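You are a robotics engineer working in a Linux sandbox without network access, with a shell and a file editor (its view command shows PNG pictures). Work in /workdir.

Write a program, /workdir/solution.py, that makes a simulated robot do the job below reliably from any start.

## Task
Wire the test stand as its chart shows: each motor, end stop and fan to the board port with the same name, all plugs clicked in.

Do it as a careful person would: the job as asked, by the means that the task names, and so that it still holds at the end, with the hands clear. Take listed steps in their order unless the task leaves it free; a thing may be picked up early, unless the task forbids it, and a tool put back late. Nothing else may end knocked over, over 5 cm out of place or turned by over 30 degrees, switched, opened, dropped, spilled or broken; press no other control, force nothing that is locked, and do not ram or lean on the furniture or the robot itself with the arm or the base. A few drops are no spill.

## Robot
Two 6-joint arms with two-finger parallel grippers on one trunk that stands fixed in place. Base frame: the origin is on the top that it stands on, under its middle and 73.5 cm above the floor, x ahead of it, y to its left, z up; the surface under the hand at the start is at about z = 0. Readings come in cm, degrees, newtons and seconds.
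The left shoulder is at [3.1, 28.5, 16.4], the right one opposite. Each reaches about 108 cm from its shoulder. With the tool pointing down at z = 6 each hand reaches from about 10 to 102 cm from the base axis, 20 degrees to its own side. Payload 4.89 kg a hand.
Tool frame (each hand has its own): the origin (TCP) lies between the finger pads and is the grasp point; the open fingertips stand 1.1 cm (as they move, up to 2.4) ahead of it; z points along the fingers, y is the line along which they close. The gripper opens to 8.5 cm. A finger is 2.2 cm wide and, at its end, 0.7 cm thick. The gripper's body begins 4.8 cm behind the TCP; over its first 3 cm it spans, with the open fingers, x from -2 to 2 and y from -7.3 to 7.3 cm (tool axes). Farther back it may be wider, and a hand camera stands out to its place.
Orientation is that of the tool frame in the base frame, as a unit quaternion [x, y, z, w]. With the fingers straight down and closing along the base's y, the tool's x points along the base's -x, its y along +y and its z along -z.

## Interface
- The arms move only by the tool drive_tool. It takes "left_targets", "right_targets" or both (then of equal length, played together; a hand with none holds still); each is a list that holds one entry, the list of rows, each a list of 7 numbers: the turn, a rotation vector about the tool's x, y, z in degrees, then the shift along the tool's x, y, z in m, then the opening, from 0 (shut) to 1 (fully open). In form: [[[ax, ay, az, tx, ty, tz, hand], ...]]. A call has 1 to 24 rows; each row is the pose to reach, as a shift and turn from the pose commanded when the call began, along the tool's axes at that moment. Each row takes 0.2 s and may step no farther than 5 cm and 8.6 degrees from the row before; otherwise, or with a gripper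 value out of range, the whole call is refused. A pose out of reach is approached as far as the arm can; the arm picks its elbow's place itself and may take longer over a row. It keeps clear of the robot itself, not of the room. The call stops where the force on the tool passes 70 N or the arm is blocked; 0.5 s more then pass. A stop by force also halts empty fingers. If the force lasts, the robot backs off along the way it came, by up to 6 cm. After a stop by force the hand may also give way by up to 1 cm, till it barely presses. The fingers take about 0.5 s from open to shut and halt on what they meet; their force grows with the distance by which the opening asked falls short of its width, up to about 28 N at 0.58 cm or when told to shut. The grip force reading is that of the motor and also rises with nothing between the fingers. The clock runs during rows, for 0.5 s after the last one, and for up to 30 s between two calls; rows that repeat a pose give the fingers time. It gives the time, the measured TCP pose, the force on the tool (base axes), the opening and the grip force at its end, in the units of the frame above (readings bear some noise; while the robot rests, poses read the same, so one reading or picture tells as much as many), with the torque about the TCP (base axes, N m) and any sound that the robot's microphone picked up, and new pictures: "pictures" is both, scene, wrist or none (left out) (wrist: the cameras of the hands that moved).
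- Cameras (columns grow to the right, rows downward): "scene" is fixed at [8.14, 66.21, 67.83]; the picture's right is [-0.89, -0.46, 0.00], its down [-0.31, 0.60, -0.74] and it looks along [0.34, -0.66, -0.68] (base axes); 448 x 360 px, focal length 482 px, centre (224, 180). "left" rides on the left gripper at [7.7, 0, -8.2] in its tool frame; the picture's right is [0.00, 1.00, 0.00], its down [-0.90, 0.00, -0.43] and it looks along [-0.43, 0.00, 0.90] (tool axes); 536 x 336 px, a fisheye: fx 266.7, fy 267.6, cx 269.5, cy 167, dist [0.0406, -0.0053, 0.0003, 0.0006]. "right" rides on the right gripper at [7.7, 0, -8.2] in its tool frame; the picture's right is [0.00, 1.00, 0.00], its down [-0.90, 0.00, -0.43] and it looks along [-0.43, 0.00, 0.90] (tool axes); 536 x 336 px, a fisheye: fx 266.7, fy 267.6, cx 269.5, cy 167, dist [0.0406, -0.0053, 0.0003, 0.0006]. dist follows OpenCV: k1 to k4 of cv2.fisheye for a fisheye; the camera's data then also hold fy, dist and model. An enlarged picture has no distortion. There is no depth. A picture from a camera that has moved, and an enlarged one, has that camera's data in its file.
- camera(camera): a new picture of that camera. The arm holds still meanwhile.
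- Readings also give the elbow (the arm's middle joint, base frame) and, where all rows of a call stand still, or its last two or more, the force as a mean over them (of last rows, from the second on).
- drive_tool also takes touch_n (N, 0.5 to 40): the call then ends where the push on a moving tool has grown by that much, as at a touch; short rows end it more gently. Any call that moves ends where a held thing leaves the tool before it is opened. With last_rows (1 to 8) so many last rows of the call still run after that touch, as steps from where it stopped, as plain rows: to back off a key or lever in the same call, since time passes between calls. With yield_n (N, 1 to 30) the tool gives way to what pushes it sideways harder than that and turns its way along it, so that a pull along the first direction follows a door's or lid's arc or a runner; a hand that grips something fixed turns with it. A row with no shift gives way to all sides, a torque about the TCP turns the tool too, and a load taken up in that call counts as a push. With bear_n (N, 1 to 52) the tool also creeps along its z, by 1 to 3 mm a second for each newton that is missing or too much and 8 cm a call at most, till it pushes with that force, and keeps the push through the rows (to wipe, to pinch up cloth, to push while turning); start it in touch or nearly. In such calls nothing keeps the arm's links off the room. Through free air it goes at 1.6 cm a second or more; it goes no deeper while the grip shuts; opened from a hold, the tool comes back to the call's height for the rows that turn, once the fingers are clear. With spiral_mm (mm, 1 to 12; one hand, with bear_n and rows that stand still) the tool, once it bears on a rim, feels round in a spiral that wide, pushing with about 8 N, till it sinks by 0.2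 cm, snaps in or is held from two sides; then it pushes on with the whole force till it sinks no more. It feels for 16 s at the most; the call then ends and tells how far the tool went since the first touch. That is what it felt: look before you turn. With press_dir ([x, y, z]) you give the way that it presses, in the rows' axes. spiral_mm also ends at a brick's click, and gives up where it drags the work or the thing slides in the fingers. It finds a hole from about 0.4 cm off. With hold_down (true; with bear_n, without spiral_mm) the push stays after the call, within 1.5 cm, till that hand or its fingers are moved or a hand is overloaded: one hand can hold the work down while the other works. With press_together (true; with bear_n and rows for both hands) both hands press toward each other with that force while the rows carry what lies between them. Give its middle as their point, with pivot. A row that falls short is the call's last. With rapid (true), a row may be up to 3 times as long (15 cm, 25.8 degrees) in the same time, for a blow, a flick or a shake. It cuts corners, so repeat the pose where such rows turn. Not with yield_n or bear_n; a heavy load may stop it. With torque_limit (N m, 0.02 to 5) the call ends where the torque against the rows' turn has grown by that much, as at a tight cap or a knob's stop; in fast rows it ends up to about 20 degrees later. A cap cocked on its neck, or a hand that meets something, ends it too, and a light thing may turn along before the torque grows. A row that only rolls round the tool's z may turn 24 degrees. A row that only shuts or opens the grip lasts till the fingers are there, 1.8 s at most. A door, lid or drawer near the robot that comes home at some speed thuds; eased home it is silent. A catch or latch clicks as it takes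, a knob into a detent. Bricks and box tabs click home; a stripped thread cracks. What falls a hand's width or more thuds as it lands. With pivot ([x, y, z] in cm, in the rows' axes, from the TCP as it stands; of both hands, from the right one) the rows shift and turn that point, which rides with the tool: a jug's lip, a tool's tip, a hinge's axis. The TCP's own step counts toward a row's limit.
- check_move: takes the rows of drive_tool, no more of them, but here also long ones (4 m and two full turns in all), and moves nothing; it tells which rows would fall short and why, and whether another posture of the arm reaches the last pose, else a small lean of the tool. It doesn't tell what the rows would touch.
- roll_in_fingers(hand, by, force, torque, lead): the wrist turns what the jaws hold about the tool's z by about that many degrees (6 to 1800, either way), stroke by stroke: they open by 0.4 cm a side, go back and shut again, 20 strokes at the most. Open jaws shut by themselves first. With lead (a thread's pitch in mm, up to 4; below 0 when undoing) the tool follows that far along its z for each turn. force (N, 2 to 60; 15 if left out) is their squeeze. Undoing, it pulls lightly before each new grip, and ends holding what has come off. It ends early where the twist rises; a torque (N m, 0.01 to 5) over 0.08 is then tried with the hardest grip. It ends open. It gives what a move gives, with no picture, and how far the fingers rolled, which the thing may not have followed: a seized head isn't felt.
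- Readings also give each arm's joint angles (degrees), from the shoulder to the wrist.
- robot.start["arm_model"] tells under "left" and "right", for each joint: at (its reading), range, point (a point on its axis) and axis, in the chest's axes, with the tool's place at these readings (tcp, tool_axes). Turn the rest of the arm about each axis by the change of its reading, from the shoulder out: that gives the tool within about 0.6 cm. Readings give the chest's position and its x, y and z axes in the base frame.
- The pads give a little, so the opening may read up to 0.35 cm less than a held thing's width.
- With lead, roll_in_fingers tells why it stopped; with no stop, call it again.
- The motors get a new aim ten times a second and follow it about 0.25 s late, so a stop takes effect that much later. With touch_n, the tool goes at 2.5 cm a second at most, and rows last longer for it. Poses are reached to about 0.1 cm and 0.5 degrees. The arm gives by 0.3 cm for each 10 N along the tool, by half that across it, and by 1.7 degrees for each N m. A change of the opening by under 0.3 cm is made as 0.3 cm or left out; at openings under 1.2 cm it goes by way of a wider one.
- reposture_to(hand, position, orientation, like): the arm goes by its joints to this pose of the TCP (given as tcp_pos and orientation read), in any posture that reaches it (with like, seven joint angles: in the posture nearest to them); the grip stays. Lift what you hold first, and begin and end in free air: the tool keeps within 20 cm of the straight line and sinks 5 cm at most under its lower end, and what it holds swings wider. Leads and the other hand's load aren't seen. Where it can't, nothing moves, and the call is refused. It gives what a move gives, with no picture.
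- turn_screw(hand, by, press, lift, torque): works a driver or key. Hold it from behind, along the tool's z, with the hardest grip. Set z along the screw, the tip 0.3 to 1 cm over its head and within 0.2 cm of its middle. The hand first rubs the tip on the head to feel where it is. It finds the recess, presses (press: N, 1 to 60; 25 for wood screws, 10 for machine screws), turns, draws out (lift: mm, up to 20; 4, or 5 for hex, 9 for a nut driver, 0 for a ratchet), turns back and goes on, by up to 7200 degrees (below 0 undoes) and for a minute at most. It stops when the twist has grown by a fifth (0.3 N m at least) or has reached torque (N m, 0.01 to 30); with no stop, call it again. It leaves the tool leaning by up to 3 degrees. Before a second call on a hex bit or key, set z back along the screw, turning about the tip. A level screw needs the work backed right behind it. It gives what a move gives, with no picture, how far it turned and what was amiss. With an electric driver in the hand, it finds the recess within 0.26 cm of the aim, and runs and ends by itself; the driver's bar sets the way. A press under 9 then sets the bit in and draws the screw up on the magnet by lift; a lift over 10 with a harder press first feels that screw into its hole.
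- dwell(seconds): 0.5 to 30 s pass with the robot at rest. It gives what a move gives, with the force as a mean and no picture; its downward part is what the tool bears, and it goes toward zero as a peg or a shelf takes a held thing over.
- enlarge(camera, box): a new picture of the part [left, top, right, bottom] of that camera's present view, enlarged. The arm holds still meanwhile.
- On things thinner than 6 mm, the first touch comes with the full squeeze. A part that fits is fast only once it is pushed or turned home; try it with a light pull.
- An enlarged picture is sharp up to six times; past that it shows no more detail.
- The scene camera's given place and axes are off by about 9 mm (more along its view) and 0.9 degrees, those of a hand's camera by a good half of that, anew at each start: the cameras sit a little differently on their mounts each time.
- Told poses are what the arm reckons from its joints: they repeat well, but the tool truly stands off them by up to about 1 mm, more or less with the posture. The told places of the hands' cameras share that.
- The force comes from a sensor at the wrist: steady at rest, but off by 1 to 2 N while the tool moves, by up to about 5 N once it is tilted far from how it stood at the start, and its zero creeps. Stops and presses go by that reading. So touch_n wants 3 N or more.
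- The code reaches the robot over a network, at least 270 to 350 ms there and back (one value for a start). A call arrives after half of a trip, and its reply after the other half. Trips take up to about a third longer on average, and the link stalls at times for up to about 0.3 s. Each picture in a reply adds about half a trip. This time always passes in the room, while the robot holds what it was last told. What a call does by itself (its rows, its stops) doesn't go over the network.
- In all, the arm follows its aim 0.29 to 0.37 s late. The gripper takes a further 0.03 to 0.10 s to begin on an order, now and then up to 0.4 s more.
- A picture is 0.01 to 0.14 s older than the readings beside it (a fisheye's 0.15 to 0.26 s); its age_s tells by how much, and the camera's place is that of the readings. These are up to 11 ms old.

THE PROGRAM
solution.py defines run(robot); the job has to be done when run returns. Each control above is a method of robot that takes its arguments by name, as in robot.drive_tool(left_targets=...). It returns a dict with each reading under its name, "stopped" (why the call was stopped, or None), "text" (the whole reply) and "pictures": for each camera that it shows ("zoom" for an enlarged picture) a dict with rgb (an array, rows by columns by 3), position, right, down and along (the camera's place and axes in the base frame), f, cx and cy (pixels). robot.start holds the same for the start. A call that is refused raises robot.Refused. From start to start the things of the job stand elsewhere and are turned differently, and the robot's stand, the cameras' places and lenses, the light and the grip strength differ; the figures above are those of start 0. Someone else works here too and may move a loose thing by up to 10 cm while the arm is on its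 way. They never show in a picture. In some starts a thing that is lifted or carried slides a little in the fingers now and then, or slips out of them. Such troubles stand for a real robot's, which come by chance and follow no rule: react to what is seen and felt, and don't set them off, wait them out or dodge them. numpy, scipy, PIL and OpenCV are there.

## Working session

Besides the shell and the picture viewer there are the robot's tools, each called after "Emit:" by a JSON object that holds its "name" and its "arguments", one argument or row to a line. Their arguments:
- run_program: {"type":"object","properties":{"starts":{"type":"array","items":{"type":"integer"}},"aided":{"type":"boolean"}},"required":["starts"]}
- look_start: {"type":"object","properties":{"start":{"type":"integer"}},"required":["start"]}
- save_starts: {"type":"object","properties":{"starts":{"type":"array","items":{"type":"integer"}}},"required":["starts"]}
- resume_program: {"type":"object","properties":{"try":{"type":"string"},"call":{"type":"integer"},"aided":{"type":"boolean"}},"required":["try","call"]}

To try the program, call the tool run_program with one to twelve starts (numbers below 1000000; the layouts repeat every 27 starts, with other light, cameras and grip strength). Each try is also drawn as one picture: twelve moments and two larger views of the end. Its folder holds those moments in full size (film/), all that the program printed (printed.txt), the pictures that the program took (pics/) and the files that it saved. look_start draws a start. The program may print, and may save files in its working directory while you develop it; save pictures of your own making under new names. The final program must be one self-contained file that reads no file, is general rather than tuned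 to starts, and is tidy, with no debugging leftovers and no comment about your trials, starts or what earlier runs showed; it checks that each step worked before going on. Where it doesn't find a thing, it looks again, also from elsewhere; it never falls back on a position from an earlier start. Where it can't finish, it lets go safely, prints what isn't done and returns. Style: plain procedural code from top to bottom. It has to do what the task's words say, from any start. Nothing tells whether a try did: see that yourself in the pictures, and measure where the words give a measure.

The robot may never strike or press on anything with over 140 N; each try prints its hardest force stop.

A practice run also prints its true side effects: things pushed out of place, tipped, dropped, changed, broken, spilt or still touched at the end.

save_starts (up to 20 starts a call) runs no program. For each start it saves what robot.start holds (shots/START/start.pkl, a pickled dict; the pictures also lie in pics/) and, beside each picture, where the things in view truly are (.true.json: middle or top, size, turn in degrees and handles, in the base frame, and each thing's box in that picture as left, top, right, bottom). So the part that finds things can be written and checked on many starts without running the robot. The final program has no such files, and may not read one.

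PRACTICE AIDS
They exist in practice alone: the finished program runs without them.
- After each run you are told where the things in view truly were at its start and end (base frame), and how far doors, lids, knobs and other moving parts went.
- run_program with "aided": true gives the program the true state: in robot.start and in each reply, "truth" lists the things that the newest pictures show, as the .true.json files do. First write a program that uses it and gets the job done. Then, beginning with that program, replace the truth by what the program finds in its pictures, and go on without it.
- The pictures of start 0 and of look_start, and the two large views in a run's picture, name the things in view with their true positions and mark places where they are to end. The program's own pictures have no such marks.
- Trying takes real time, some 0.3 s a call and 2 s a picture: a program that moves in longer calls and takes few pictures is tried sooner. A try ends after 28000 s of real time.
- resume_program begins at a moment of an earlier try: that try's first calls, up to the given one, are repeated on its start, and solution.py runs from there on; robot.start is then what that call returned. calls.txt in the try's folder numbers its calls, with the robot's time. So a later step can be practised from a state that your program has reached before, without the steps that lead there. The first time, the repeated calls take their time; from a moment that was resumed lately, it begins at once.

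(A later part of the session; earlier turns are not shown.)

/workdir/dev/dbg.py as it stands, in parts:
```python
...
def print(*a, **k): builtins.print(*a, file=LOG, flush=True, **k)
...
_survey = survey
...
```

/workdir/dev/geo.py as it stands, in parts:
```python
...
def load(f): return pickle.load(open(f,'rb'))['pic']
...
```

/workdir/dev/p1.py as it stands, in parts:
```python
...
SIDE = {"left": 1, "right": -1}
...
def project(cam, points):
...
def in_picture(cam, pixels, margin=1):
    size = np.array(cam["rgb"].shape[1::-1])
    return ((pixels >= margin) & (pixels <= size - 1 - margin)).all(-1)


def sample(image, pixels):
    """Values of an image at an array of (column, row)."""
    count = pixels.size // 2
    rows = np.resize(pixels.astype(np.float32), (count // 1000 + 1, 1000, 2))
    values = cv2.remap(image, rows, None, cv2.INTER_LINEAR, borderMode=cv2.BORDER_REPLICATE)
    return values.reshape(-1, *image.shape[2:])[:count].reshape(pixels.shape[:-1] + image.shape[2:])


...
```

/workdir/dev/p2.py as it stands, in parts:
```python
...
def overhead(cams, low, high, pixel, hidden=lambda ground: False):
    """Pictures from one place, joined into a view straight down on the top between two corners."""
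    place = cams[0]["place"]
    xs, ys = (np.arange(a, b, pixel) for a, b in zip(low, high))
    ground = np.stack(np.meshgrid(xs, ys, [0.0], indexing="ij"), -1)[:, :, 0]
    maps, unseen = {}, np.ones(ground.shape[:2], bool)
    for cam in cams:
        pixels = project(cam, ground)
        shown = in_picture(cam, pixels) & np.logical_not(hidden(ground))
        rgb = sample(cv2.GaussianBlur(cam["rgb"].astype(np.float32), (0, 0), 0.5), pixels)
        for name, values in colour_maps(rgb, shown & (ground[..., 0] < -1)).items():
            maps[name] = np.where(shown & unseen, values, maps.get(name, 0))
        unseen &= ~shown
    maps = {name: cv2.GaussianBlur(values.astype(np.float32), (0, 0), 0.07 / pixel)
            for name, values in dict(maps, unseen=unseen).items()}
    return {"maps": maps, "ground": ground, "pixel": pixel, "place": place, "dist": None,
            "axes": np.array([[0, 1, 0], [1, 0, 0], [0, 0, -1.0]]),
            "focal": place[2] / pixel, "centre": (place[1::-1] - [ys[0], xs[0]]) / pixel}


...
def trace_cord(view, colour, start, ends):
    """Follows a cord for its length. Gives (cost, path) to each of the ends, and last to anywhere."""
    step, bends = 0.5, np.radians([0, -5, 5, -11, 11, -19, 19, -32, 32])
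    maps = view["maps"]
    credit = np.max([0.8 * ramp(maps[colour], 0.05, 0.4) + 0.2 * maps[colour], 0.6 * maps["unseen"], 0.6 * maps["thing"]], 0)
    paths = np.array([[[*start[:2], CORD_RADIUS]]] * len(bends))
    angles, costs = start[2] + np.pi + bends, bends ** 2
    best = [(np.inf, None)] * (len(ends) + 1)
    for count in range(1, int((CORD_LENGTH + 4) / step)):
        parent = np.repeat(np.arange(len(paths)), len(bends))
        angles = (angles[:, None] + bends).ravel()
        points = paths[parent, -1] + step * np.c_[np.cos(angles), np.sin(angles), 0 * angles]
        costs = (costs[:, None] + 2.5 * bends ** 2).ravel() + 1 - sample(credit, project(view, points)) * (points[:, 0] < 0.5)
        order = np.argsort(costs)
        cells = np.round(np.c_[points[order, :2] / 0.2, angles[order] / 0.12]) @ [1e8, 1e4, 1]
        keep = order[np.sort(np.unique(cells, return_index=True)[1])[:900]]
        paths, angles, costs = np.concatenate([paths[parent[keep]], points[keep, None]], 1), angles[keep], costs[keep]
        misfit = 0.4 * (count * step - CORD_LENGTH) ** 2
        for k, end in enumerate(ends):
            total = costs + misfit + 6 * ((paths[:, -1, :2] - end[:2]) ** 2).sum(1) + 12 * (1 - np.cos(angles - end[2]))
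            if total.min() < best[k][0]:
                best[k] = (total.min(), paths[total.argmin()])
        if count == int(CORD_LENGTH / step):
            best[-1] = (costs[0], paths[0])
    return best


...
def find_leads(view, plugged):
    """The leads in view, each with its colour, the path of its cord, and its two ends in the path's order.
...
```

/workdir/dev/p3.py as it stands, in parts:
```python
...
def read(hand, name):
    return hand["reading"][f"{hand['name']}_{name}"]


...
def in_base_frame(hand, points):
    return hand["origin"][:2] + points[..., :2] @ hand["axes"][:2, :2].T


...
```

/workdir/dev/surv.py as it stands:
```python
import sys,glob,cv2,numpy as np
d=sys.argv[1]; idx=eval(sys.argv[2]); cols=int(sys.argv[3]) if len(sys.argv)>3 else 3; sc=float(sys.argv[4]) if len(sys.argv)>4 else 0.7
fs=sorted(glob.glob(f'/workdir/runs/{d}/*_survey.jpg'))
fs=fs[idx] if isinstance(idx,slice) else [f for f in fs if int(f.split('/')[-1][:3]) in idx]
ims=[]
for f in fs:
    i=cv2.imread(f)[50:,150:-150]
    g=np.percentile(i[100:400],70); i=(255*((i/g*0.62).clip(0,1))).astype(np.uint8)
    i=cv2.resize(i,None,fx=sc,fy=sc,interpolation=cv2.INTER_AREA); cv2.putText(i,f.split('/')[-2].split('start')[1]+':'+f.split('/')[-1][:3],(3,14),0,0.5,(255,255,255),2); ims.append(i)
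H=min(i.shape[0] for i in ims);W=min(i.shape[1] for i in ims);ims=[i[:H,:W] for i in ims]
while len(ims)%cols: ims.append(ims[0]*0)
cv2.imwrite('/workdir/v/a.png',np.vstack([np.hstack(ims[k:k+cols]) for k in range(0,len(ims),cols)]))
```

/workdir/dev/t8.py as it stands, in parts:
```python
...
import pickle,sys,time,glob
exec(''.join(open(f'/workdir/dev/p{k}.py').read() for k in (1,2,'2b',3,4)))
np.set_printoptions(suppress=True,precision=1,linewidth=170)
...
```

Emit:
{"name": "run_program", "arguments": {
  "starts": [2,9,17,22]
}}

```text
start 2: the program ran to its end; ended at 1580 s after 806 calls; force stops 0; side effects: none; picture: runs/016_start2/film.png
truly, at the start (base frame, cm): red fan lead middle [23.4, 11.6, 0.2]; red lead plug middle [33.0, 12.4, 0.6], turned -97.0 degrees; red lead plug middle [32.5, 8.6, 0.6], turned -97.0 degrees; yellow end stop lead middle [21.8, -15.9, 0.2]; yellow lead plug middle [30.8, -19.1, 0.6], turned -121.0 degrees; yellow lead plug middle [28.8, -22.4, 0.6], turned -121.0 degrees; black motor lead middle [28.6, 0.8, 0.2]; black lead plug middle [37.9, 3.1, 0.6], turned -87.0 degrees; black lead plug middle [38.1, -0.7, 0.6], turned -87.0 degrees; black motor lead middle [24.7, 23.3, 0.3]; black lead plug middle [32.2, 29.5, 0.6], turned -61.0 degrees; black lead plug middle [33.8, 26.0, 0.6], turned -60.0 degrees; black motor lead middle [20.9, -6.6, 0.2]; black lead plug middle [29.7, -2.6, 0.6], turned -77.0 degrees; black lead plug middle [30.5, -6.3, 0.6], turned -77.0 degrees; black motor lead middle [24.5, -31.2, 0.2]
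truly, at the end (base frame, cm): red fan lead middle [34.6, 18.8, 1.8]; red lead plug middle [42.6, 28.4, 3.0], turned -90.0 degrees; red lead plug middle [42.6, 9.2, 3.0], turned -90.0 degrees; yellow end stop lead middle [34.4, -19.0, 1.6]; yellow lead plug middle [42.6, -10.0, 3.0], turned -89.0 degrees; yellow lead plug middle [42.6, -27.8, 3.0], turned -91.0 degrees; black motor lead middle [33.9, 6.8, 1.4]; black lead plug middle [42.6, 14.4, 3.0], turned -88.0 degrees; black lead plug middle [42.6, -0.4, 3.0], turned -91.0 degrees; black motor lead middle [34.1, 10.2, 1.7]; black lead plug middle [42.6, 19.2, 3.0], turned -88.0 degrees; black lead plug middle [42.5, 2.8, 3.0], turned -90.0 degrees; black motor lead middle [34.0, -11.4, 1.5]; black lead plug middle [42.6, -3.6, 3.0], turned -89.0 degrees; black lead plug middle [42.6, -18.4, 3.0], turned -91.0 degrees; yellow end stop lead middle [34.5, 15.6, 1.7]

start 9: the program ran to its end; ended at 1824 s after 1610 calls; force stops 0; side effects: none; picture: runs/016_start9/film.png
truly, at the start (base frame, cm): red fan lead middle [27.9, 11.9, 0.2]; red lead plug middle [36.4, 16.4, 0.6], turned -74.0 degrees; red lead plug middle [37.5, 12.7, 0.6], turned -74.0 degrees; yellow end stop lead middle [29.3, -25.2, 0.2]; yellow lead plug middle [37.5, -20.2, 0.6], turned -70.0 degrees; yellow lead plug middle [38.8, -23.8, 0.6], turned -70.0 degrees; black motor lead middle [23.4, 4.6, 0.2]; black lead plug middle [31.9, 9.6, 0.6], turned -70.0 degrees; black lead plug middle [32.7, 5.9, 0.6], turned -70.0 degrees; black motor lead middle [17.8, 27.7, 0.2]; black lead plug middle [26.8, 31.1, 0.6], turned -81.0 degrees; black lead plug middle [27.4, 27.3, 0.6], turned -81.0 degrees; black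 motor lead middle [20.4, -2.3, 0.2]; black lead plug middle [29.3, -0.2, 0.6], turned -86.0 degrees; black lead plug middle [30.2, -3.4, 0.6], turned -91.0 degrees; black motor lead middle [20.3, -26.9, 0.3]
truly, at the end (base frame, cm): red fan lead middle [34.5, -17.9, 1.7]; red lead plug middle [42.5, -8.2, 3.0], turned -90.0 degrees; red lead plug middle [42.6, -27.4, 3.0], turned -90.0 degrees; yellow end stop lead middle [34.4, -13.8, 1.5]; yellow lead plug middle [42.6, -5.0, 3.0], turned -90.0 degrees; yellow lead plug middle [42.6, -22.8, 3.0], turned -91.0 degrees; black motor lead middle [35.6, 14.6, 1.8]; black lead plug middle [42.6, 19.4, 3.0], turned -91.0 degrees; black lead plug middle [42.6, 4.6, 3.0], turned -91.0 degrees; black motor lead middle [15.5, 29.7, 0.4]; black lead plug middle [25.0, 30.9, 0.6], turned -89.0 degrees; black lead plug middle [24.4, 30.5, 1.9], turned -75.0 degrees; black motor lead middle [34.7, 17.2, 1.8]; black lead plug middle [42.5, 24.2, 3.0], turned -88.0 degrees; black lead plug middle [42.6, 7.8, 3.0], turned -91.0 degrees; black motor lead middle [33.9, -6.1, 1.5]

start 17: the program ran to its end; ended at 1510 s after 786 calls; force stops 0; side effects: none; picture: runs/016_start17/film.png
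truly, at the start (base frame, cm): red fan lead middle [18.3, 18.5, 0.2]; red lead plug middle [27.8, 16.8, 0.6], turned -112.0 degrees; red lead plug middle [26.4, 13.2, 0.6], turned -112.0 degrees; yellow end stop lead middle [23.2, -13.3, 0.2]; yellow lead plug middle [32.7, -14.8, 0.6], turned -111.0 degrees; yellow lead plug middle [31.3, -18.4, 0.6], turned -111.0 degrees; black motor lead middle [16.3, 9.5, 0.2]; black lead plug middle [25.5, 6.9, 0.6], turned -117.0 degrees; black lead plug middle [23.8, 3.5, 0.6], turned -117.0 degrees; black motor lead middle [15.8, 29.8, 0.2]; black lead plug middle [24.0, 34.9, 0.6], turned -70.0 degrees; black lead plug middle [25.3, 31.3, 0.6], turned -70.0 degrees; black motor lead middle [24.3, -3.7, 0.2]; black lead plug middle [33.3, -0.4, 0.6], turned -81.0 degrees; black lead plug middle [33.9, -4.1, 0.6], turned -81.0 degrees; black motor lead middle [12.6, -24.8, 0.2]
truly, at the end (base frame, cm): red fan lead middle [29.5, 23.8, 1.8]; red lead plug middle [37.6, 33.4, 3.0], turned -90.0 degrees; red lead plug middle [37.6, 14.2, 3.0], turned -90.0 degrees; yellow end stop lead middle [29.3, -13.9, 1.5]; yellow lead plug middle [37.6, -5.0, 3.0], turned -89.0 degrees; yellow lead plug middle [37.6, -22.8, 3.0], turned -90.0 degrees; black motor lead middle [28.9, 11.9, 1.4]; black lead plug middle [37.6, 19.3, 3.0], turned -88.0 degrees; black lead plug middle [37.6, 4.6, 3.0], turned -91.0 degrees; black motor lead middle [29.9, 16.0, 1.7]; black lead plug middle [37.5, 24.2, 3.0], turned -88.0 degrees; black lead plug middle [37.6, 7.8, 3.0], turned -91.0 degrees; black motor lead middle [29.0, -6.0, 1.4]; black lead plug middle [37.6, 1.4, 3.0], turned -90.0 degrees; black lead plug middle [37.6, -13.4,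 3.0], turned -90.0 degrees; black motor lead middle [29.1, -10.0, 1.6]

start 22: the program ran to its end; ended at 2056 s after 1164 calls; force stops 0; side effects: none; picture: runs/016_start22/film.png
truly, at the start (base frame, cm): red fan lead middle [26.5, -3.5, 0.2]; red lead plug middle [34.8, 1.4, 0.6], turned -70.0 degrees; red lead plug middle [36.1, -2.1, 0.6], turned -70.0 degrees; yellow end stop lead middle [21.7, -30.7, 0.4]; yellow lead plug middle [31.1, -32.2, 0.6], turned -108.0 degrees; yellow lead plug middle [30.3, -34.0, 0.6], turned -102.0 degrees; black motor lead middle [29.7, -9.3, 0.2]; black lead plug middle [38.8, -6.2, 0.6], turned -83.0 degrees; black lead plug middle [39.3, -10.0, 0.6], turned -83.0 degrees; black motor lead middle [15.9, 15.1, 0.2]; black lead plug middle [25.2, 17.7, 0.6], turned -86.0 degrees; black lead plug middle [25.5, 13.9, 0.6], turned -86.0 degrees; black motor lead middle [20.4, -16.9, 0.2]; black lead plug middle [29.5, -13.7, 0.6], turned -82.0 degrees; black lead plug middle [30.0, -17.5, 0.6], turned -82.0 degrees; black motor lead middle [24.5, -45.9, 0.2]
truly, at the end (base frame, cm): red fan lead middle [34.5, 8.8, 1.8]; red lead plug middle [42.6, 18.4, 3.0], turned -90.0 degrees; red lead plug middle [42.6, -0.8, 3.0], turned -90.0 degrees; yellow end stop lead middle [34.7, -28.7, 1.7]; yellow lead plug middle [42.6, -20.0, 3.0], turned -90.0 degrees; yellow lead plug middle [42.6, -37.8, 3.0], turned -90.0 degrees; black motor lead middle [34.0, -3.0, 1.5]; black lead plug middle [42.6, 4.4, 3.0], turned -90.0 degrees; black lead plug middle [42.6, -10.4, 3.0], turned -90.0 degrees; black motor lead middle [34.1, 0.9, 1.6]; black lead plug middle [42.6, 9.2, 3.0], turned -90.0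 degrees; black lead plug middle [42.6, -7.2, 3.0], turned -91.0 degrees; black motor lead middle [34.4, -22.9, 1.4]; black lead plug middle [42.6, -13.6, 3.0], turned -90.0 degrees; black lead plug middle [42.6, -28.4, 3.0], turned -90.0 degrees; black motor lead middle [34.2, -23.9, 2.0]
```

```bash
cd /workdir; for s in 2 9; do echo == $s; python3 dev/lg.py 016_start$s; done
```

```text
== 2
#1 plan r [-11 15 -8] free32 2.2 D [-11 15 -8] [-26 16 -8]
#2 plan b [-14 0 12] free32 2.5 D [-19 -2 12] [-30 -5 12] w0.28
#3 Pb [-6 5 2] 16.4 0.83:11!
#6 Pb [-5 2 -44] 1.6 0.89:8!
#9 plan b [-10 28 30] free4 1.9 D [-10 28 30] [-7 31 30]
#10 Py [-13 20 -40] 8.0 0.92:7!
#13 j8.0 2.6:[-9 27 52]>25.8 plan y [-9 27 52] free11 2.6 D [-11 25 55] [-9 19 55] w0.28
#14 j8.0 2.0:[-7 21 42]>25.8 plan y [-7 21 42] free10 3.2 D [-10 18 47] [-14 18 47] w0.28
#15 j8.0 2.0:[-11 21 36]>25.8 plan y [-11 21 36] free9 2.4 D [-13 19 45] [-9 17 45] w0.31
#16 Py [-6 19 37] 25.8 0.75:15!
#19 j4.8 1.5:[-12 27 68]>21.2 plan b [-5 23 54] free32 4.5 D [-7 20 53] [-9 26 53] w0.19
#20 Pb [-11 31 68] 21.2 0.91:15!
#23 j4.8 14.0:[-5 26 66]>4.8 plan b [-5 26 66] free32 6.1 D [-11 18 32] [-14 13 32] w0.19
#24 Pb [-17 15 -86] 4.8 0.86:9!
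#27 plan y [-13 -17 -30] free3 2.6 D [-13 -17 -30] [-7 -21 -30]
#28 plan r [-21 12 12] free25 10.6 D [-21 12 12] [-21 3 12]
#29 Pr [-24 16 38] 30.4 0.82:15!
#32 Pr [-20 14 -105] 11.2 1.00:15! short@-67.3,-64.4,44.4
#35 plan r [-6 -14 46] free6 18.1 plan r [-7 -11 46] free27 10.9 D [-7 -11 46] [-25 -18 46]
#36 plan r [-6 -14 45] free6 12.3 D [-8 -16 50] [-12 -13 50] w0.28
#37 plan r [-11 -11 58] free6 8.7 D [-11 -11 58] [-20 0 58]
#38 plan y [-15 -16 -5] free32 8.5 D [-19 -16 -6] [-16 -20 -6] w0.28
#39 j-1.6 1.2:[-24 -4 15]>-1.6 plan b [-24 -4 15] free32 3.1 D [-24 -4 15] [-29 -7 15]
#40 j-1.6 1.8:[-26 -4 36]>-1.6 plan b [-26 -4 36] free32 2.0 D [-28 -6 38] [-33 -10 38] w0.28
#41 Pb [-25 -10 50] -16.4 0.82:17!
#44 j-1.6 8.0:[-26 -3 128]>-1.6 plan b [-26 -3 128] free33 3.3 D [-26 -3 -52] [-28 -9 -122]
#45 Pb [-24 -8 97] -1.6 0.91:9!
#48 plan r [-29 -19 166] free6 8.3 D [-29 -19 -14] [-30 -10 -84]
#49 Py [-15 -18 -8] -25.8 0.78:13!
#52 j-8.0 2.0:[-18 -7 94]>-8.0 plan y [-18 -7 94] free32 5.3 D [-17 -14 90] [-20 -19 90] w0.15
#53 Py [-20 -12 100] -8.0 0.82:10!
#56 Pb [-10 -30 -16] -4.8 0.98:16!
#59 Pb [-12 -25 -74] -21.2 0.76:11!
#62 Pr [-22 -1 102] -30.4 0.71:21!
#65 Pr [-27 -20 102] -11.2 0.85:10!
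All leads are wired and clicked in.
== 9
#1 plan r [-6 10 18] free32 8.6 D [-6 10 18] [-29 7 18]
#2 Pb [-12 7 18] 16.4 0.95:15!
#5 Pb [-8 4 -48] 1.6 0.89:13!
#8 plan b [-16 25 10] free32 7.0 D [-16 25 10] [-19 28 10]
#9 Py [-7 22 -15] 8.0 0.78:11!
#12 Py [-9 21 35] 25.8 0.73:14!
#15 Pb [-14 -3 2] 21.2 0.85:16!
#18 Pb [-13 3 -68] 4.8 0.92:10!
#21 Pr [-7 -9 22] 30.4 0.75:18!
#24 Pr [-15 5 -92] 11.2 h26 0.06,-0.13,0.14 p-7 q0.81 0.90:14!
#28 Pb [-15 -25 20] -1.6 0.95:11!
#31 j-1.6 2.0:[-13 -27 -74]>-16.4 plan b [-13 -27 -74] free34 2.6 D [-14 -24 -82] [-17 -19 -47] w0.16
#32 Pb [-16 -21 -86] -16.4 0.85:9!
#35 Py [-6 -23 18] -8.0 0.91:13!
#38 Py [-7 -24 -52] -25.8 0.60:9!
#41
#42
#43
#44
#45
#46 plan b [-19 28 -4] free32 None
#47
#48
#49
#50
#51 j-11.2 1.2:[-27 7 -10]>-30.4 plan r [-27 7 -10] free32 7.4 D [-27 7 -10] [-24 2 -10]
#52 Pr [-24 2 -10] -30.4 0.80:18!
#55 Pr [-17 -12 94] -11.2 0.72:16!
#58
#59 plan b [-19 28 -4] free32 None
#60
#61
#62
#63
#64
#65 plan b [-19 28 -4] free32 None
#66
#67
#68
#69
#70
#71 plan b [-19 28 -4] free32 None
#72
#73
#74
#75
#76
#77 plan b [-19 28 -4] free32 None
#78
#79
#80
#81
#82
#83 plan b [-19 28 -4] free32 None
#84
#85
#86
#87
#88
#89 plan b [-19 28 -4] free32 None
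#90
#91
#92
#93
#94
#95 plan b [-19 28 -4] free32 None
#96
#97
#98
#99
#100
#101
#102
#103
#104
#105 plan b [-19 28 -4] free32 None
#106
#107
#108
#109
#110
#111 plan b [-19 28 -4] free32 None
#112
#113
#114
#115
#116
#117 plan b [-19 28 -4] free32 None
#118
#119
#120
#121
#122
#123 plan b [-19 28 -4] free32 None
#124
#125
#126
#127
#128
#129 plan b [-19 28 -4] free32 None
#130
#131
#132
#133
#134
#135 plan b [-19 28 -5] free32 None
#136
#137
#138
#139
#140
#141 plan b [-19 28 -4] free32 None
#142
#143
#144
#145
#146
#147 plan b [-19 28 -4] free32 None
#148
#149
#150
#151
#152
#153 plan b [-19 28 -4] free32 None
#154
#155
#156
#157
#158
#159 plan b [-19 28 -4] free32 None
Not wired: E
```

```bash
cd /workdir; for s in 17 22; do echo == $s; python3 dev/lg.py 016_start$s; done; python3 dev/lg.py 016_start9 8 15 f | cut -c1-400; python3 dev/surv.py 016_start9 '[8,9,12,15,18,21,24,28,41]' 3 0.68
```

```text
== 17
#1 plan r [-11 14 -25] free32 11.7 D [-14 15 -22] [-27 17 -22] w0.27
#2 plan r [-22 13 -2] free32 13.4 D [-22 13 -2] [-24 14 -2]
#3 Pb [-13 4 -30] 16.4 0.80:10!
#6 Pb [-12 0 -74] 1.6 0.88:12!
#9 plan b [-13 28 22] free6 4.9 D [-16 27 21] [-10 32 21] w0.27
#10 Py [-7 24 -8] 8.0 0.84:19!
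#13 j8.0 2.0:[-6 29 44]>25.8 plan y [-6 29 44] free4 6.0 D [-11 25 36] [-11 22 36] w0.3
#14 j8.0 2.0:[-6 26 45]>25.8 plan y [-6 26 45] free4 7.6 D [-11 23 29] [-11 18 29] w0.3
#15 j8.0 2.0:[-6 21 40]>25.8 plan y [-6 21 40] free3 7.3 D [-13 17 33] [-13 23 33] w0.3
#16 j8.0 2.0:[-6 26 35]>25.8 plan y [-6 26 35] free6 4.1 D [-15 19 55] [-16 15 55] w0.42
#17 j8.0 2.0:[-8 22 50]>25.8 plan y [-8 22 50] free7 3.4 D [-13 18 35] [-14 14 35] w0.3
#18 j8.0 2.0:[-9 18 43]>25.8 plan y [-9 18 43] free2 6.8 D [-15 13 49] [-14 21 49] w0.46
#19 j8.0 2.0:[-7 26 43]>25.8 plan y [-7 26 43] free4 5.8 D [-14 21 52] [-14 18 52] w0.53
#20 Py [-8 23 50] 25.8 0.67:9!
#23 j4.8 2.0:[-9 34 54]>21.2 plan b [-9 34 54] free32 4.9 D [-10 31 54] [-13 28 54] w0.27
#24 Pb [-8 31 80] 4.8 h26 0.00,-0.17,0.19 p8 q0.74 0.88:13!
#28 Pb [-12 27 86] 21.2 0.84:11!
#31 j11.2 2.0:[-23 16 -6]>30.4 plan r [-23 16 -6] free32 1.8 D [-27 16 -9] [-24 21 -9] w0.27
#32 Pr [-20 20 -12] 30.4 0.86:9!
#35 Pr [-21 15 -106] 11.2 0.80:18!
#38 plan r [-17 -8 5] free22 13.3 D [-23 -9 8] [-31 -12 8] w0.27
#39 plan r [-18 -4 14] free30 5.3 D [-18 -4 14] [-25 6 14]
#40 plan r [-18 -11 -12] free30 2.7 D [-22 -11 -7] [-30 -12 -7] w0.27
#41 Pb [-5 -7 10] -16.4 0.86:11!
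#44 Pb [-5 -4 37] -1.6 0.92:10!
#47 plan r [-22 -13 4] free17 7.9 D [-26 -13 3] [-23 -9 3] w0.27
#48 Py [-6 -18 -20] -8.0 0.79:9!
#51 Py [-7 -22 -44] -25.8 0.83:17!
#54 Pb [-17 -26 -2] -4.8 0.75:10!
#57 Pb [-14 -23 -80] -21.2 0.75:12!
#60 j-11.2 1.2:[-18 -8 8]>-30.4 plan r [-18 -8 8] free18 6.6 D [-18 -8 8] [-21 -12 8]
#61 Pr [-21 -13 2] -30.4 0.75:12!
#64 Pr [-18 -12 95] -11.2 0.78:13!
All leads are wired and clicked in.
== 22
#1 plan r [-8 10 20] free32 4.1 D [-8 10 20] [-24 5 20]
#2 Pb [-5 6 6] 16.4 0.87:19!
#5 Pb [-4 2 -35] 1.6 0.81:14!
#8 Py [-13 19 12] 8.0 0.88:10!
#11 Py [-13 23 72] 25.8 0.80:19!
#14 Pb [-18 26 4] 4.8 0.84:13!
#17 Pb [-15 24 82] 21.2 0.80:13!
#20 j11.2 3.5:[-15 13 -6]>30.4 plan r [-15 13 -6] free32 1.5 D [-19 13 -9] [-25 13 -9] w0.27
#21 Pr [-21 13 -5] 30.4 0.82:13!
#24 Pr [-20 14 -105] 11.2 0.91:12! short@-3.6,-19.5,16.0
#27 plan r [-7 -14 18] free12 15.7 plan r [-8 -10 18] free16 15.0 Pb [-14 -6 7] -16.4 0.79:12!
#30 Pb [-13 -2 70] -1.6 0.82:13!
#33 j-8.0 2.0:[-13 -20 -16]>-8.0 plan y [-13 -20 -16] free32 2.0 D [-16 -19 -20] [-10 -19 -20] w0.2
#34 Py [-7 -21 -18] -8.0 0.89:12!
#37 j-8.0 2.0:[-10 -24 -64]>-25.8 plan y [-10 -24 -64] free33 2.4 D [-12 -21 -63] [-15 -17 -28] w0.23 heard thud
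#38 Py [-12 -21 -72] -25.8 0.85:15!
#41 Pb [-13 -27 35] -4.8 0.75:14!
#44 Pb [-12 -23 -57] -21.2 short@-7.2,-27.3,17.0 0.74:12!
#47 j-11.2 3.0:[-2 -13 4]>-30.4 plan r [-2 -13 4] free32 4.3 D [-6 -13 6] [-24 -15 6] w0.27 touch@-13.0,-13.8,4.5 touch@-13.1,-13.8,6.4 touch@-13.2,-13.9,6.1 touch@-13.3,-13.9,5.3 XX heard pop, pop, pop
#48 j-11.2 3.0:[-9 -14 -2]>-30.4 plan r [-9 -14 -2] free7 14.5 D [-9 -14 -2] [-15 -24 -2] w1.4 touch@-11.5,-18.5,4.8 XX nothing 1.02:1 1.25:2 1.58:2 1.46:2 PRESS -25.8 False nothing 1.00:2 1.25:2 1.25:2 PRESS -21.2 False touch@-4.2,-16.4,5.1 stuck 0.24:6 0.66:2 0.70:8 0.72:15 0.76:19 0.79:25 0.82:29 0.87:36 0.88:42 0.82:6 PRESS -16.4 True nothing 1.09:1 1.30:1 1.29:1 PRESS -8.0 False touch@-3.9,-4.8,5.1 stuck 0.59:7 0.59:13 0.65:18 0.82:20 0.82:28 0.83:34 0.84:39 0.85:49 0.79:2 PRESS -4.8 True stuck 0.79:10 0.82:16 0.83:22 0.84:28 0.84:33 0.85:40 0.85:49 0.81:-0 PRESS -1.6 True stuck 0.80:7 0.82:13 0.83:19 0.84:26 0.85:35 0.86:41 0.86:47 0.80:2 PRESS 1.6 True
#49 j-4.8 0.0:[-30 -1 -156]>-21.2 Pb [-30 -1 -156] -21.2 w1.4 h51 0.00,0.09,0.25 p-11 q0.83 h52 0.00,-0.02,-0.04 p-3 q0.81 XX
#53 Pb [-13 -24 -36] -21.2 h55 0.00,0.07,0.14 p-7 q0.81 0.76:12!
#57 j-8.0 1.5:[-2 -10 -2]>-8.0 plan y [-2 -10 -2] free32 18.4 D [-6 -11 13] [-13 -2 13] touch@-5.7,-10.7,3.6 w0.0 XX
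#58 j-8.0 1.5:[-4 -25 -15]>-25.8 plan y [-2 -10 0] free32 18.5 D [-11 -12 -1] [-20 -4 -1] w0.2 touch@-13.9,-9.1,4.5 touch@-13.8,-9.2,2.9 touch@-13.8,-9.2,5.7 touch@-13.9,-9.2,5.4 touch@-13.9,-9.1,4.6 XX heard pop
#59 j-8.0 1.5:[-6 -22 -14]>-25.8 plan y [-5 -10 -10] free7 10.8 D [-5 -10 -10] [-9 -1 -10] w1.4 touch@-4.5,-21.2,5.1 stuck 0.13:1 0.34:2 0.36:7 0.40:13 0.46:18 0.59:20 0.66:25 0.80:28 0.81:33 0.85:40 0.86:46 0.80:8 PRESS -21.2 True stuck 0.81:7 0.81:12 0.82:20 0.84:26 0.85:30 0.86:35 0.87:42 0.87:48 0.85:8 PRESS -16.4 True nothing 0.95:0 1.29:1 1.28:1 PRESS -4.8 False stuck 0.80:5 0.82:12 0.83:18 0.83:25 0.84:32 0.84:40 0.87:46 0.82:2 PRESS -1.6 True stuck 0.81:5 0.82:12 0.86:20 0.86:27 0.87:32 0.87:38 0.87:47 0.81:-1 PRESS 1.6 True
#60 Pb [-4 -6 2] -4.8 0.90:16!
#63 j-8.0 2.7:[-5 -22 -12]>-25.8 plan y [-5 -22 -12] free32 14.5 D [-5 -22 -12] [-8 -27 -12] touch@-5.0,-22.4,4.5 w0.0 XX
#64 j-8.0 2.1:[-5 -23 -10]>-25.8 plan y [-3 -4 -2] free32 16.6 D [-17 -12 -70] [-25 -11 -70] w0.16
#65 Py [-12 -20 0] -25.8 0.71:11!
#68 j-8.0 2.0:[-9 -7 2]>-8.0 plan y [-9 -7 2] free32 8.4 D [-17 -16 67] [-14 -18 102] w0.27
#69 Py [-10 -6 34] -8.0 0.77:10!
#72 j-11.2 3.0:[-10 -10 -4]>-11.2 plan r [-10 -10 -4] free32 2.4 D [-17 -9 -3] [-26 -9 -3] w0.27
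#73 j-11.2 3.3:[-17 -8 16]>-11.2 plan r [-17 -8 16] free32 1.5 D [-20 -9 22] [-26 -10 22] w0.27
#74 j-11.2 2.7:[-23 -7 54]>-11.2 plan r [-23 -7 54] free32 8.7 D [-23 -7 54] [-20 -2 54]
#75 j-11.2 2.7:[-19 -2 50]>-11.2 plan r [-19 -2 50] free32 8.4 D [-19 -2 50] [-16 -7 50]
#76 j-11.2 2.7:[-16 -7 30]>-11.2 plan r [-16 -7 30] free32 8.1 D [-16 -7 30] [-13 -2 30]
#77 j-11.2 3.5:[-12 -14 -14]>-30.4 plan r [-12 -14 -14] free32 2.2 D [-19 -12 -7] [-27 -11 -7] w0.27
#78 Pr [-19 -12 -12] -30.4 0.73:17!
#81 Pr [-18 -13 93] -11.2 0.65:14!
All leads are wired and clicked in.
#8 t=166 b [-14 -3 2] [-14 -6 -4] | b [-17 28 10] [-16 25 10] | r [-27 7 -10] [-57 23 145]? | r [-25 11 -10] [-58 23 159]? | y [-6 25 -15] [-7 22 -16] plan b [-16 25 10] free32 7.0 D [-16 25 10] [-19 28 10] w1.41 touch@-19.2,27.5,4.0
#9 t=192 b [-14 -3 2] [-14 -6 -4] | b [-19 28 17] [-34 44 88]? | r [-25 11 -10] [-58 22 160]? | r [-27 7 -10] [-56 25 140]? | y [-6 25 -16] [-7 22 -15] j8.0 0.0:[-7 22 -15]>8.0 Py [-7 22 -15] 8.0 w1.41 h11 0.00,-0.13,0.09 p3 q0.80 port -0.08,0.08 q0.92 clicked -0.11:1 0.08:2 0.21:7 0.36:11 0.55:11 0.78:11!snap 0.82:-1
#12 t=250 b [-14 -6 -4] [-14 -3 2] | b [-19 28 17] [-34 44 87]? | r [-27 7 -10] [-58 22 150]? | r [-25 11 -8] [-57 23 156]? | y 8.0 [-9 21 35] j8.0 0.0:[-9 21 35]>25.8 Py [-9 21 35] 25.8 w1.41 h14 0.12,-0.10,-0.04 p2 q0.81 port -0.05,0.04 q0.99 clicked 0.01:1 0.17:4 0.22:7 0.25:13 0.41:15 0.73:14!snap 0.86:-3
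#15 t=302 b [-14 -6 -4] [-14 -3 2] | b [-19 28 16] [-34 44 87]? | r [-27 7 -10] [-58 22 149]? | r [-25 11 -10] [-58 22 160]? j4.8 0.0:[-14 -3 2]>21.2 Pb [-14 -3 2] 21.2 w1.41 h17 0.18,-0.15,-0.03 p1 q0.80 port -0.07,0.06 q0.98 clicked -0.08:1 0.18:3 0.32:5 0.34:10 0.53:13 0.70:12 0.85:16!snap 0.85:2
```

View /workdir/v/a.png

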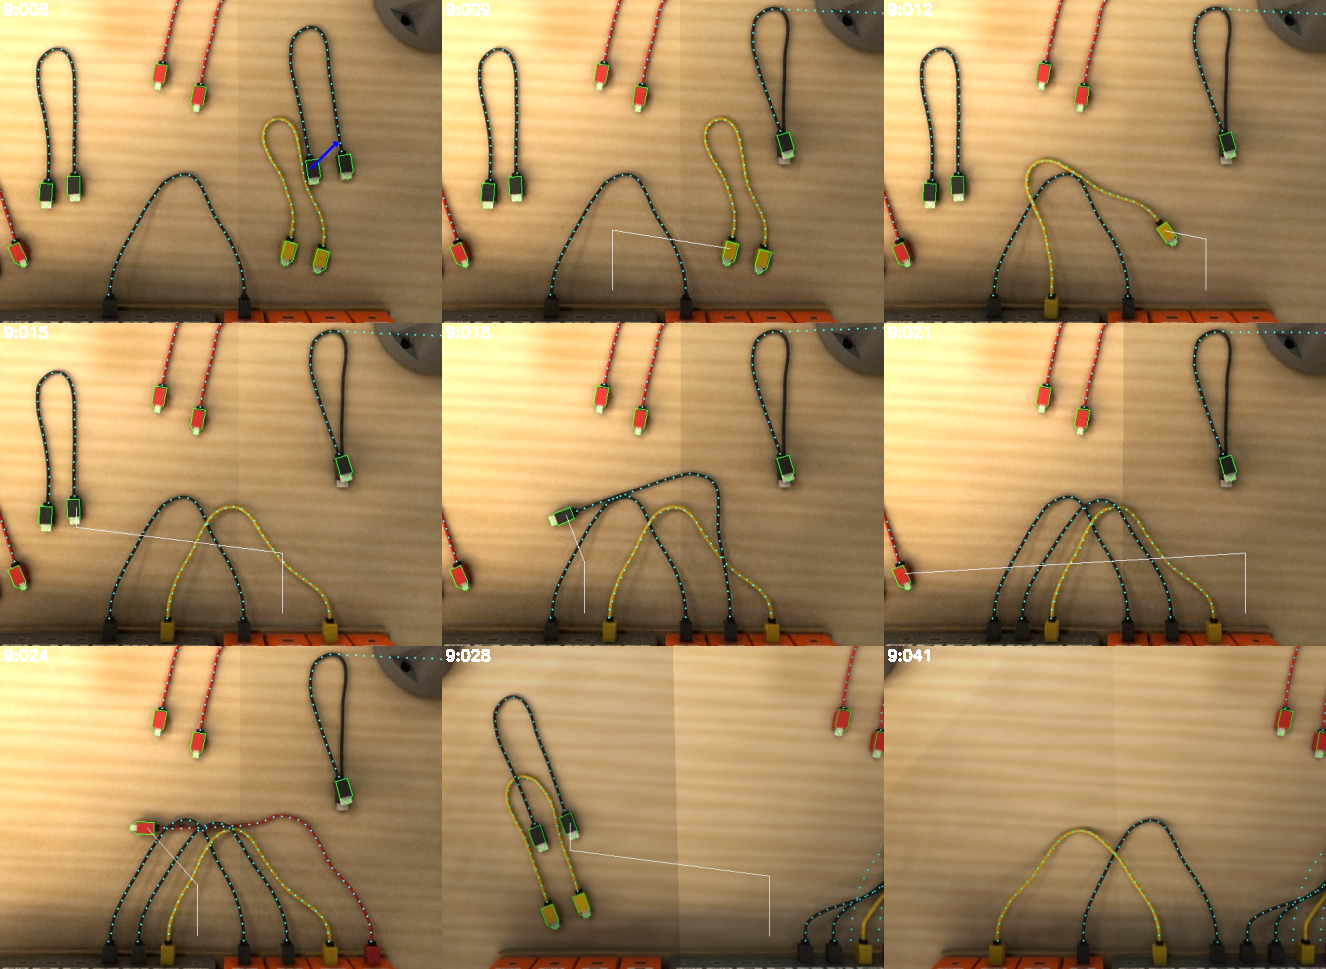

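```bash
cd /workdir; python3 dev/surv.py 016_start22 '[27,33,37,41,44,47,48,49,57,58,59,63]' 3 0.68; cp v/a.png v/b.png; python3 dev/surv.py 016_start17 '[9,10,13,14,15,17,20,23,24]' 3 0.68
```

```text
(no output)
```

View /workdir/v/b.png

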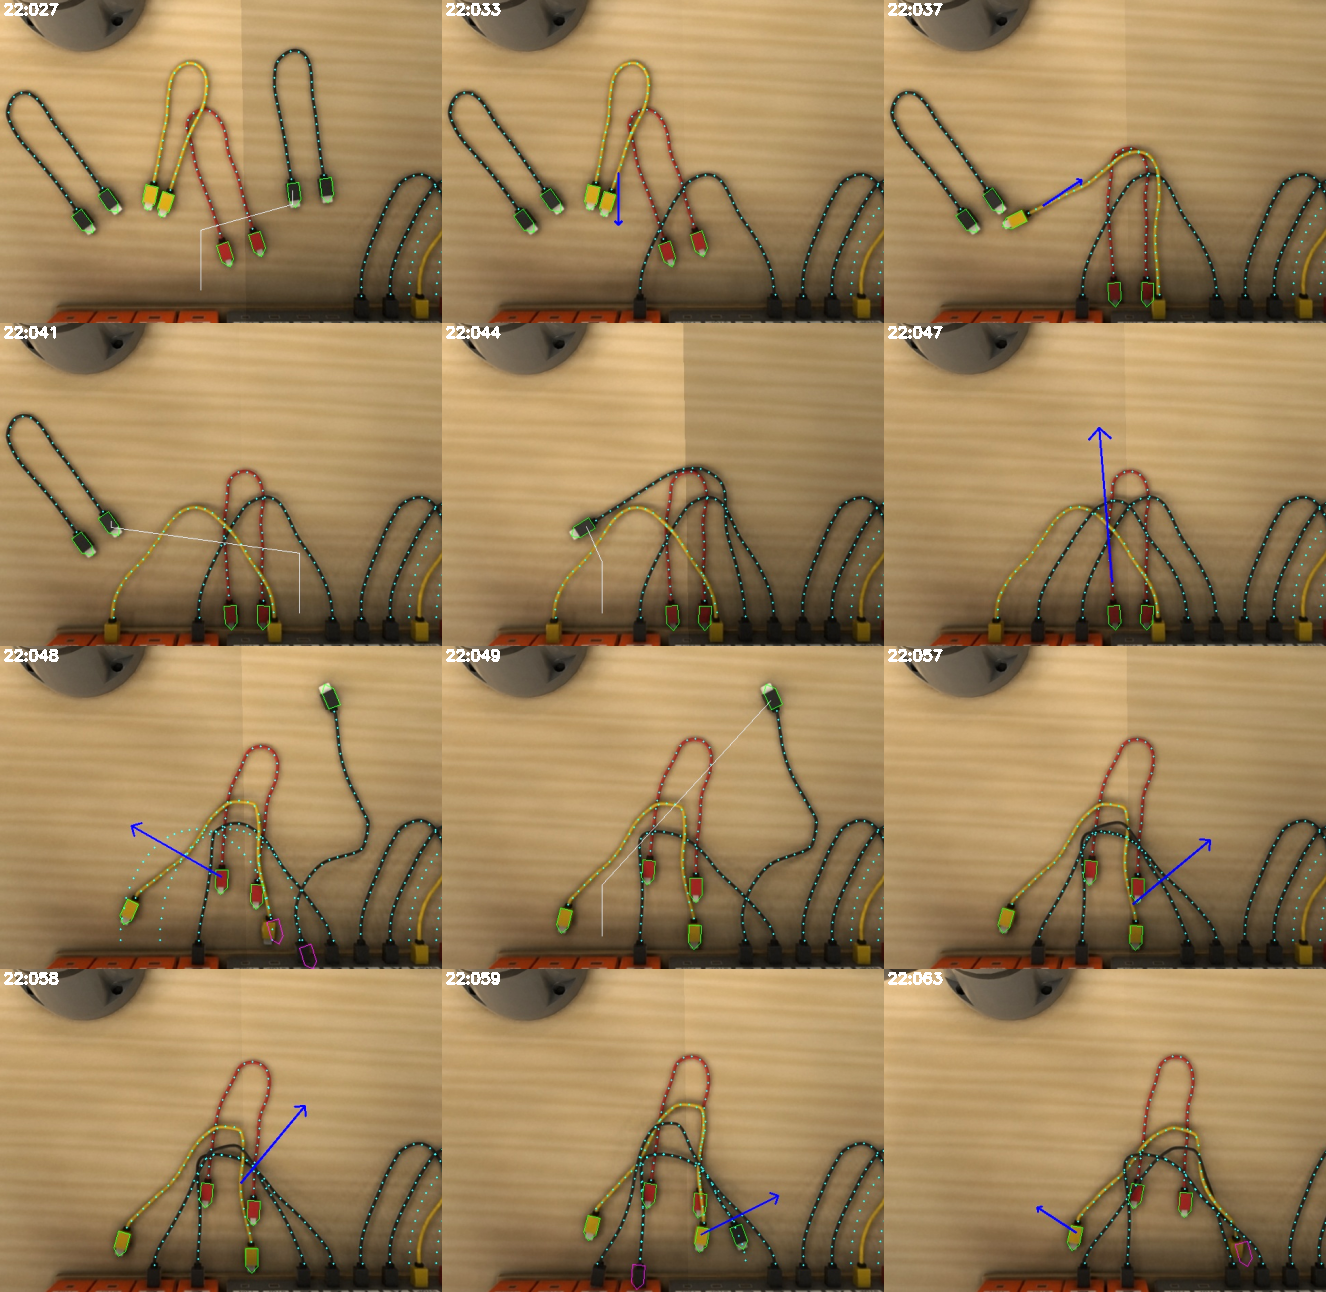

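View /workdir/v/a.png

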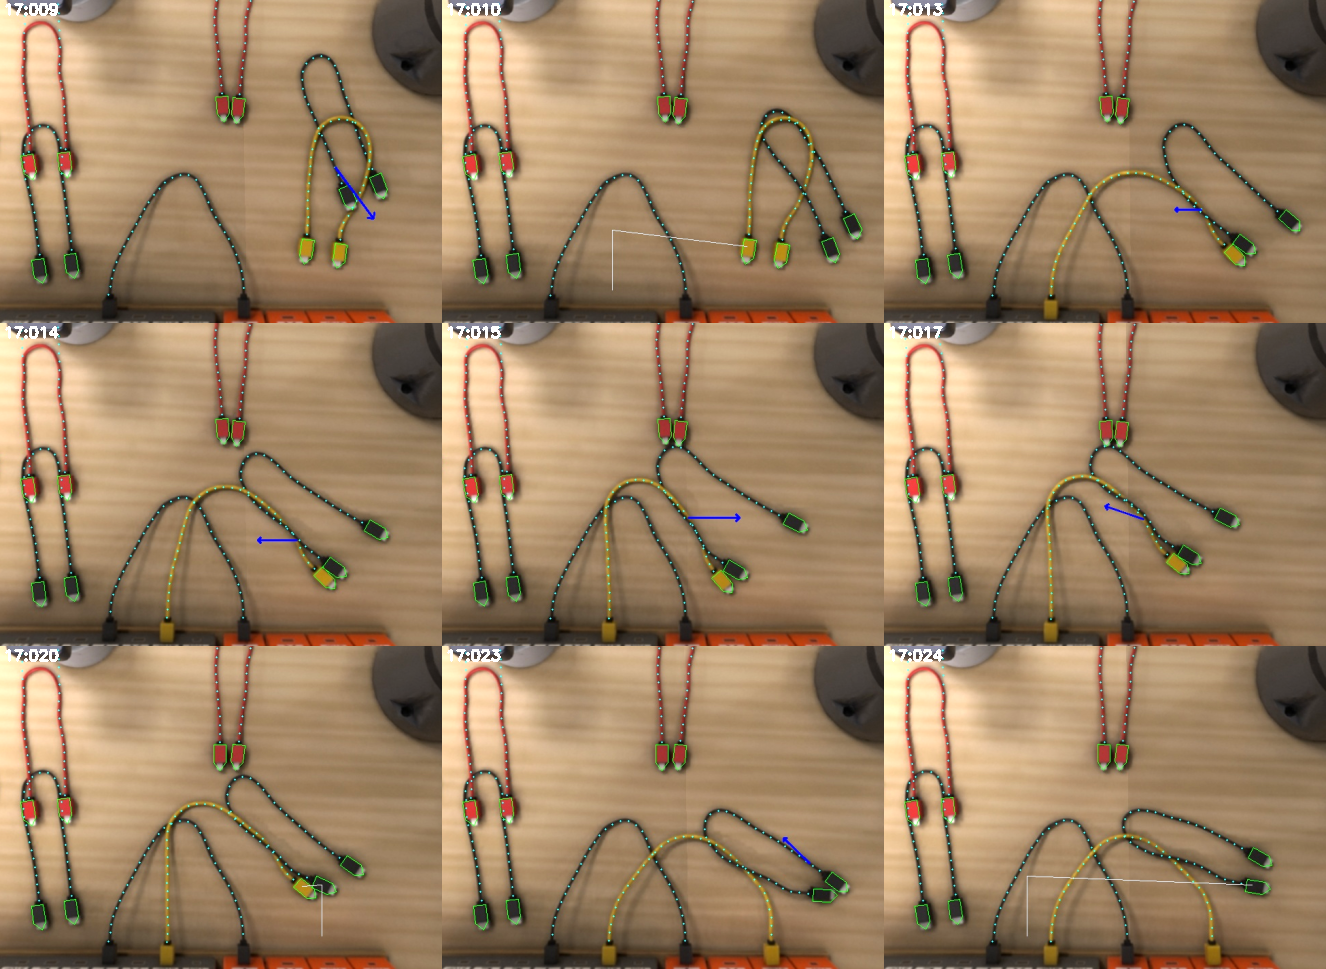

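```bash
cd /workdir/dev; cat > t15.py <<'E'
# offline: lead finding over all surveys of a run; lists those with unseen ends on the own side
import pickle,sys,time,glob
from multiprocessing import Pool
exec(''.join(open(f'/workdir/dev/p{k}.py').read() for k in (1,2,'2b',3,4)))
np.set_printoptions(suppress=True,precision=0,linewidth=170)
def one(f):
    d=pickle.load(open(f,'rb'))
    def robot_body(ground):
        x, y = np.moveaxis(in_base_frame(d, ground), -1, 0)
        return (x < 16.5) & (abs(y) > 31) | (x < 7) & (abs(y) < 9)
    view=overhead(*d['args'],robot_body); leads=find_leads(view,d['plugged']); side=-SIDE[d['name']]
    bad=[l['colour'][0]+str(l['ends'][0]['port'] or l['ends'][0]['pose'].round().astype(int)) for l in leads if not l['ends'][1]['seen'] and (l['ends'][0]['port'] or l['ends'][0]['pose'][1])*side>-3]
    n=sum(l['path'][:,1].mean()*side>0 for l in leads)
    return f.split('/')[-2].replace('_start',':').lstrip('0')+':'+f.split('/')[-1][:3].lstrip('0'),bad,n
fs=[f for r in sys.argv[1:] for f in sorted(glob.glob(f'../runs/{r}/*_survey.pkl')) if not ('016_start9' in f and int(f.split('/')[-1][:3])>30)]
with Pool(2) as p: R=p.map(one,fs)
print(len(R),sum(bool(r[1]) for r in R))
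print('; '.join(f"{a} {' '.join(b)}" for a,b,n in R if b))
print('few',[a for a,b,n in R if n<4])
E
time OMP_NUM_THREADS=1 python3 t15.py '016_*'
```

```text
118 45
16:17:38 r[-17  -8   5] r[-17  -4   5]; 16:17:44 r[-22 -13   4] r[-22   2  50]; 16:17:47 r[-22 -13   4] r[-22   2  50]; 16:17:48 r[-22   2  38] r[-19  -9   5]; 16:17:51 r[-22   2  38] r[-19  -9   5]; 16:17:54 r[-22   2  38] r[-19  -9   5]; 16:17:57 r[-22   2  36] r[-18  -8   8]; 16:17:60 r[-22   2  36] r[-18  -8   8]; 16:17:61 r[-21 -13   2] r[-22   2  38]; 16:2:2 r[-21  12  12] r[-25  16  17]; 16:2:3 r[-21  12  12] r[-25  16  18]; 16:2:6 r[-21  12  12] r[-24  16  18]; 16:2:9 r[-21  12  12] r[-24  16  18]; 16:2:13 b[  -8   30 -100] r[-21  12  12] r[-25  16  17]; 16:2:14 r[-21  12  12] r[-24  16  18]; 16:2:15 b[-20  13 -65] r[-21  12  12] r[-24  16  18]; 16:2:16 r[-25  16  17] r[-21  12  14]; 16:2:19 r[-21  12  13] r[-25  16  16]; 16:2:20 r[-21  12  12] r[-24  16  18]; 16:2:23 b21.2 r[-21  12  12] r[-25  16  16] y[-5 27 62]; 16:2:24 r[-21  12  12] r[-25  16  18]; 16:2:27 r[-21  11  12] r[-24  16  18]; 16:2:28 r[-21  12  12] r[-24  16  16]; 16:2:38 b[-24  -4  15]; 16:2:39 b[-24  -4  15]; 16:2:40 b[-26  -4  36]; 16:22:2 r[-21  11  -4] r[-23   6  -7]; 16:22:5 r[-21  11  -4] r[-23   6  -8]; 16:22:8 r[-21  11  -4] r[-23   6  -6]; 16:22:48 b[ -30   -1 -158] y[ -5 -25 -24]; 16:22:59 b[-5 -5 18]; 16:22:63 y[ -5 -22 -12]; 16:22:73 r[-17  -8  16]; 16:22:74 r[-23  -7  54]; 16:22:75 r[-19  -2  50]; 16:22:76 r[-16  -7  30]; 16:9:2 r[-27   7 -10] r[-25  11 -10]; 16:9:5 r[-27   7  -8] r[-25  11 -10]; 16:9:8 r[-27   7 -10] r[-25  11 -10]; 16:9:9 b[-19  28  17] r[-25  11 -10] r[-27   7 -10]; 16:9:12 b[-19  28  17] r[-27   7 -10] r[-25  11  -8]; 16:9:15 b[-19  28  16] r[-27   7 -10] r[-25  11 -10]; 16:9:18 b[-19  28  18] r[-27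   7 -10] r[-25  11 -10]; 16:9:21 b[-19  28  16] r[-27   7 -10] r[-25  11 -10]; 16:9:24 b[-19  28  16] r[-25  11 -10] r[-27   7 -10]
few ['16:9:28']
real	3m11.361s
user	5m21.035s
sys	0m2.723s
```

```bash
cd /workdir/dev; python3 - <<'E'
s=open('p2.py').read()
s=s.replace('''0.6 * maps["unseen"], 0.6 * maps["thing"]], 0)''','''0.55 * maps["unseen"], 0.6 * maps["thing"]], 0)''')
s=s.replace('''        costs = (costs[:, None] + 2.5 * bends ** 2).ravel() + 1 - sample(credit, project(view, points)) * (points[:, 0] < 0.5)
        order = np.argsort(costs)
        cells = np.round(np.c_[points[order, :2] / 0.2, angles[order] / 0.12]) @ [1e8, 1e4, 1]
''','''        gain = sample(credit, project(view, points)) * (points[:, 0] < 0.5)
        costs = (costs[:, None] + 2.5 * bends ** 2).ravel() + 1 - gain
        order = np.argsort(costs)
        coarse = np.where(gain > 0.62, 1.0, 2.5)[:, None]
        cells = (np.round(np.c_[points[:, :2] / 0.2, angles / 0.12] / coarse) * coarse)[order] @ [1e8, 1e4, 1]
''')
s=s.replace('''        shown = in_picture(cam, pixels) & np.logical_not(hidden(ground))
''','''        shown = in_picture(cam, pixels, 3) & np.logical_not(hidden(ground))
        shown[:4] = False
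''')
open('p2.py','w').write(s)
E
time OMP_NUM_THREADS=1 python3 t15.py '016_*'
```

```text
118 19
16:2:13 b[  -8   30 -100]; 16:2:15 b[-20  13 -65]; 16:2:23 b21.2 y[-5 27 62]; 16:2:38 b[-24  -4  15]; 16:2:39 b[-24  -4  15]; 16:2:40 b[-26  -4  36]; 16:22:48 b[ -30   -1 -158] y[ -5 -25 -24]; 16:22:59 b[-5 -5 18]; 16:22:63 y[ -5 -22 -12]; 16:22:73 r[-17  -8  16]; 16:22:74 r[-23  -7  54]; 16:22:75 r[-19  -2  50]; 16:22:76 r[-16  -7  30]; 16:9:9 b[-19  28  17]; 16:9:12 b[-19  28  17]; 16:9:15 b[-19  28  16]; 16:9:18 b[-19  28  18]; 16:9:21 b[-19  28  16]; 16:9:24 b[-19  28  16]
few ['16:9:28']
real	2m59.695s
user	5m23.739s
sys	0m1.384s
```

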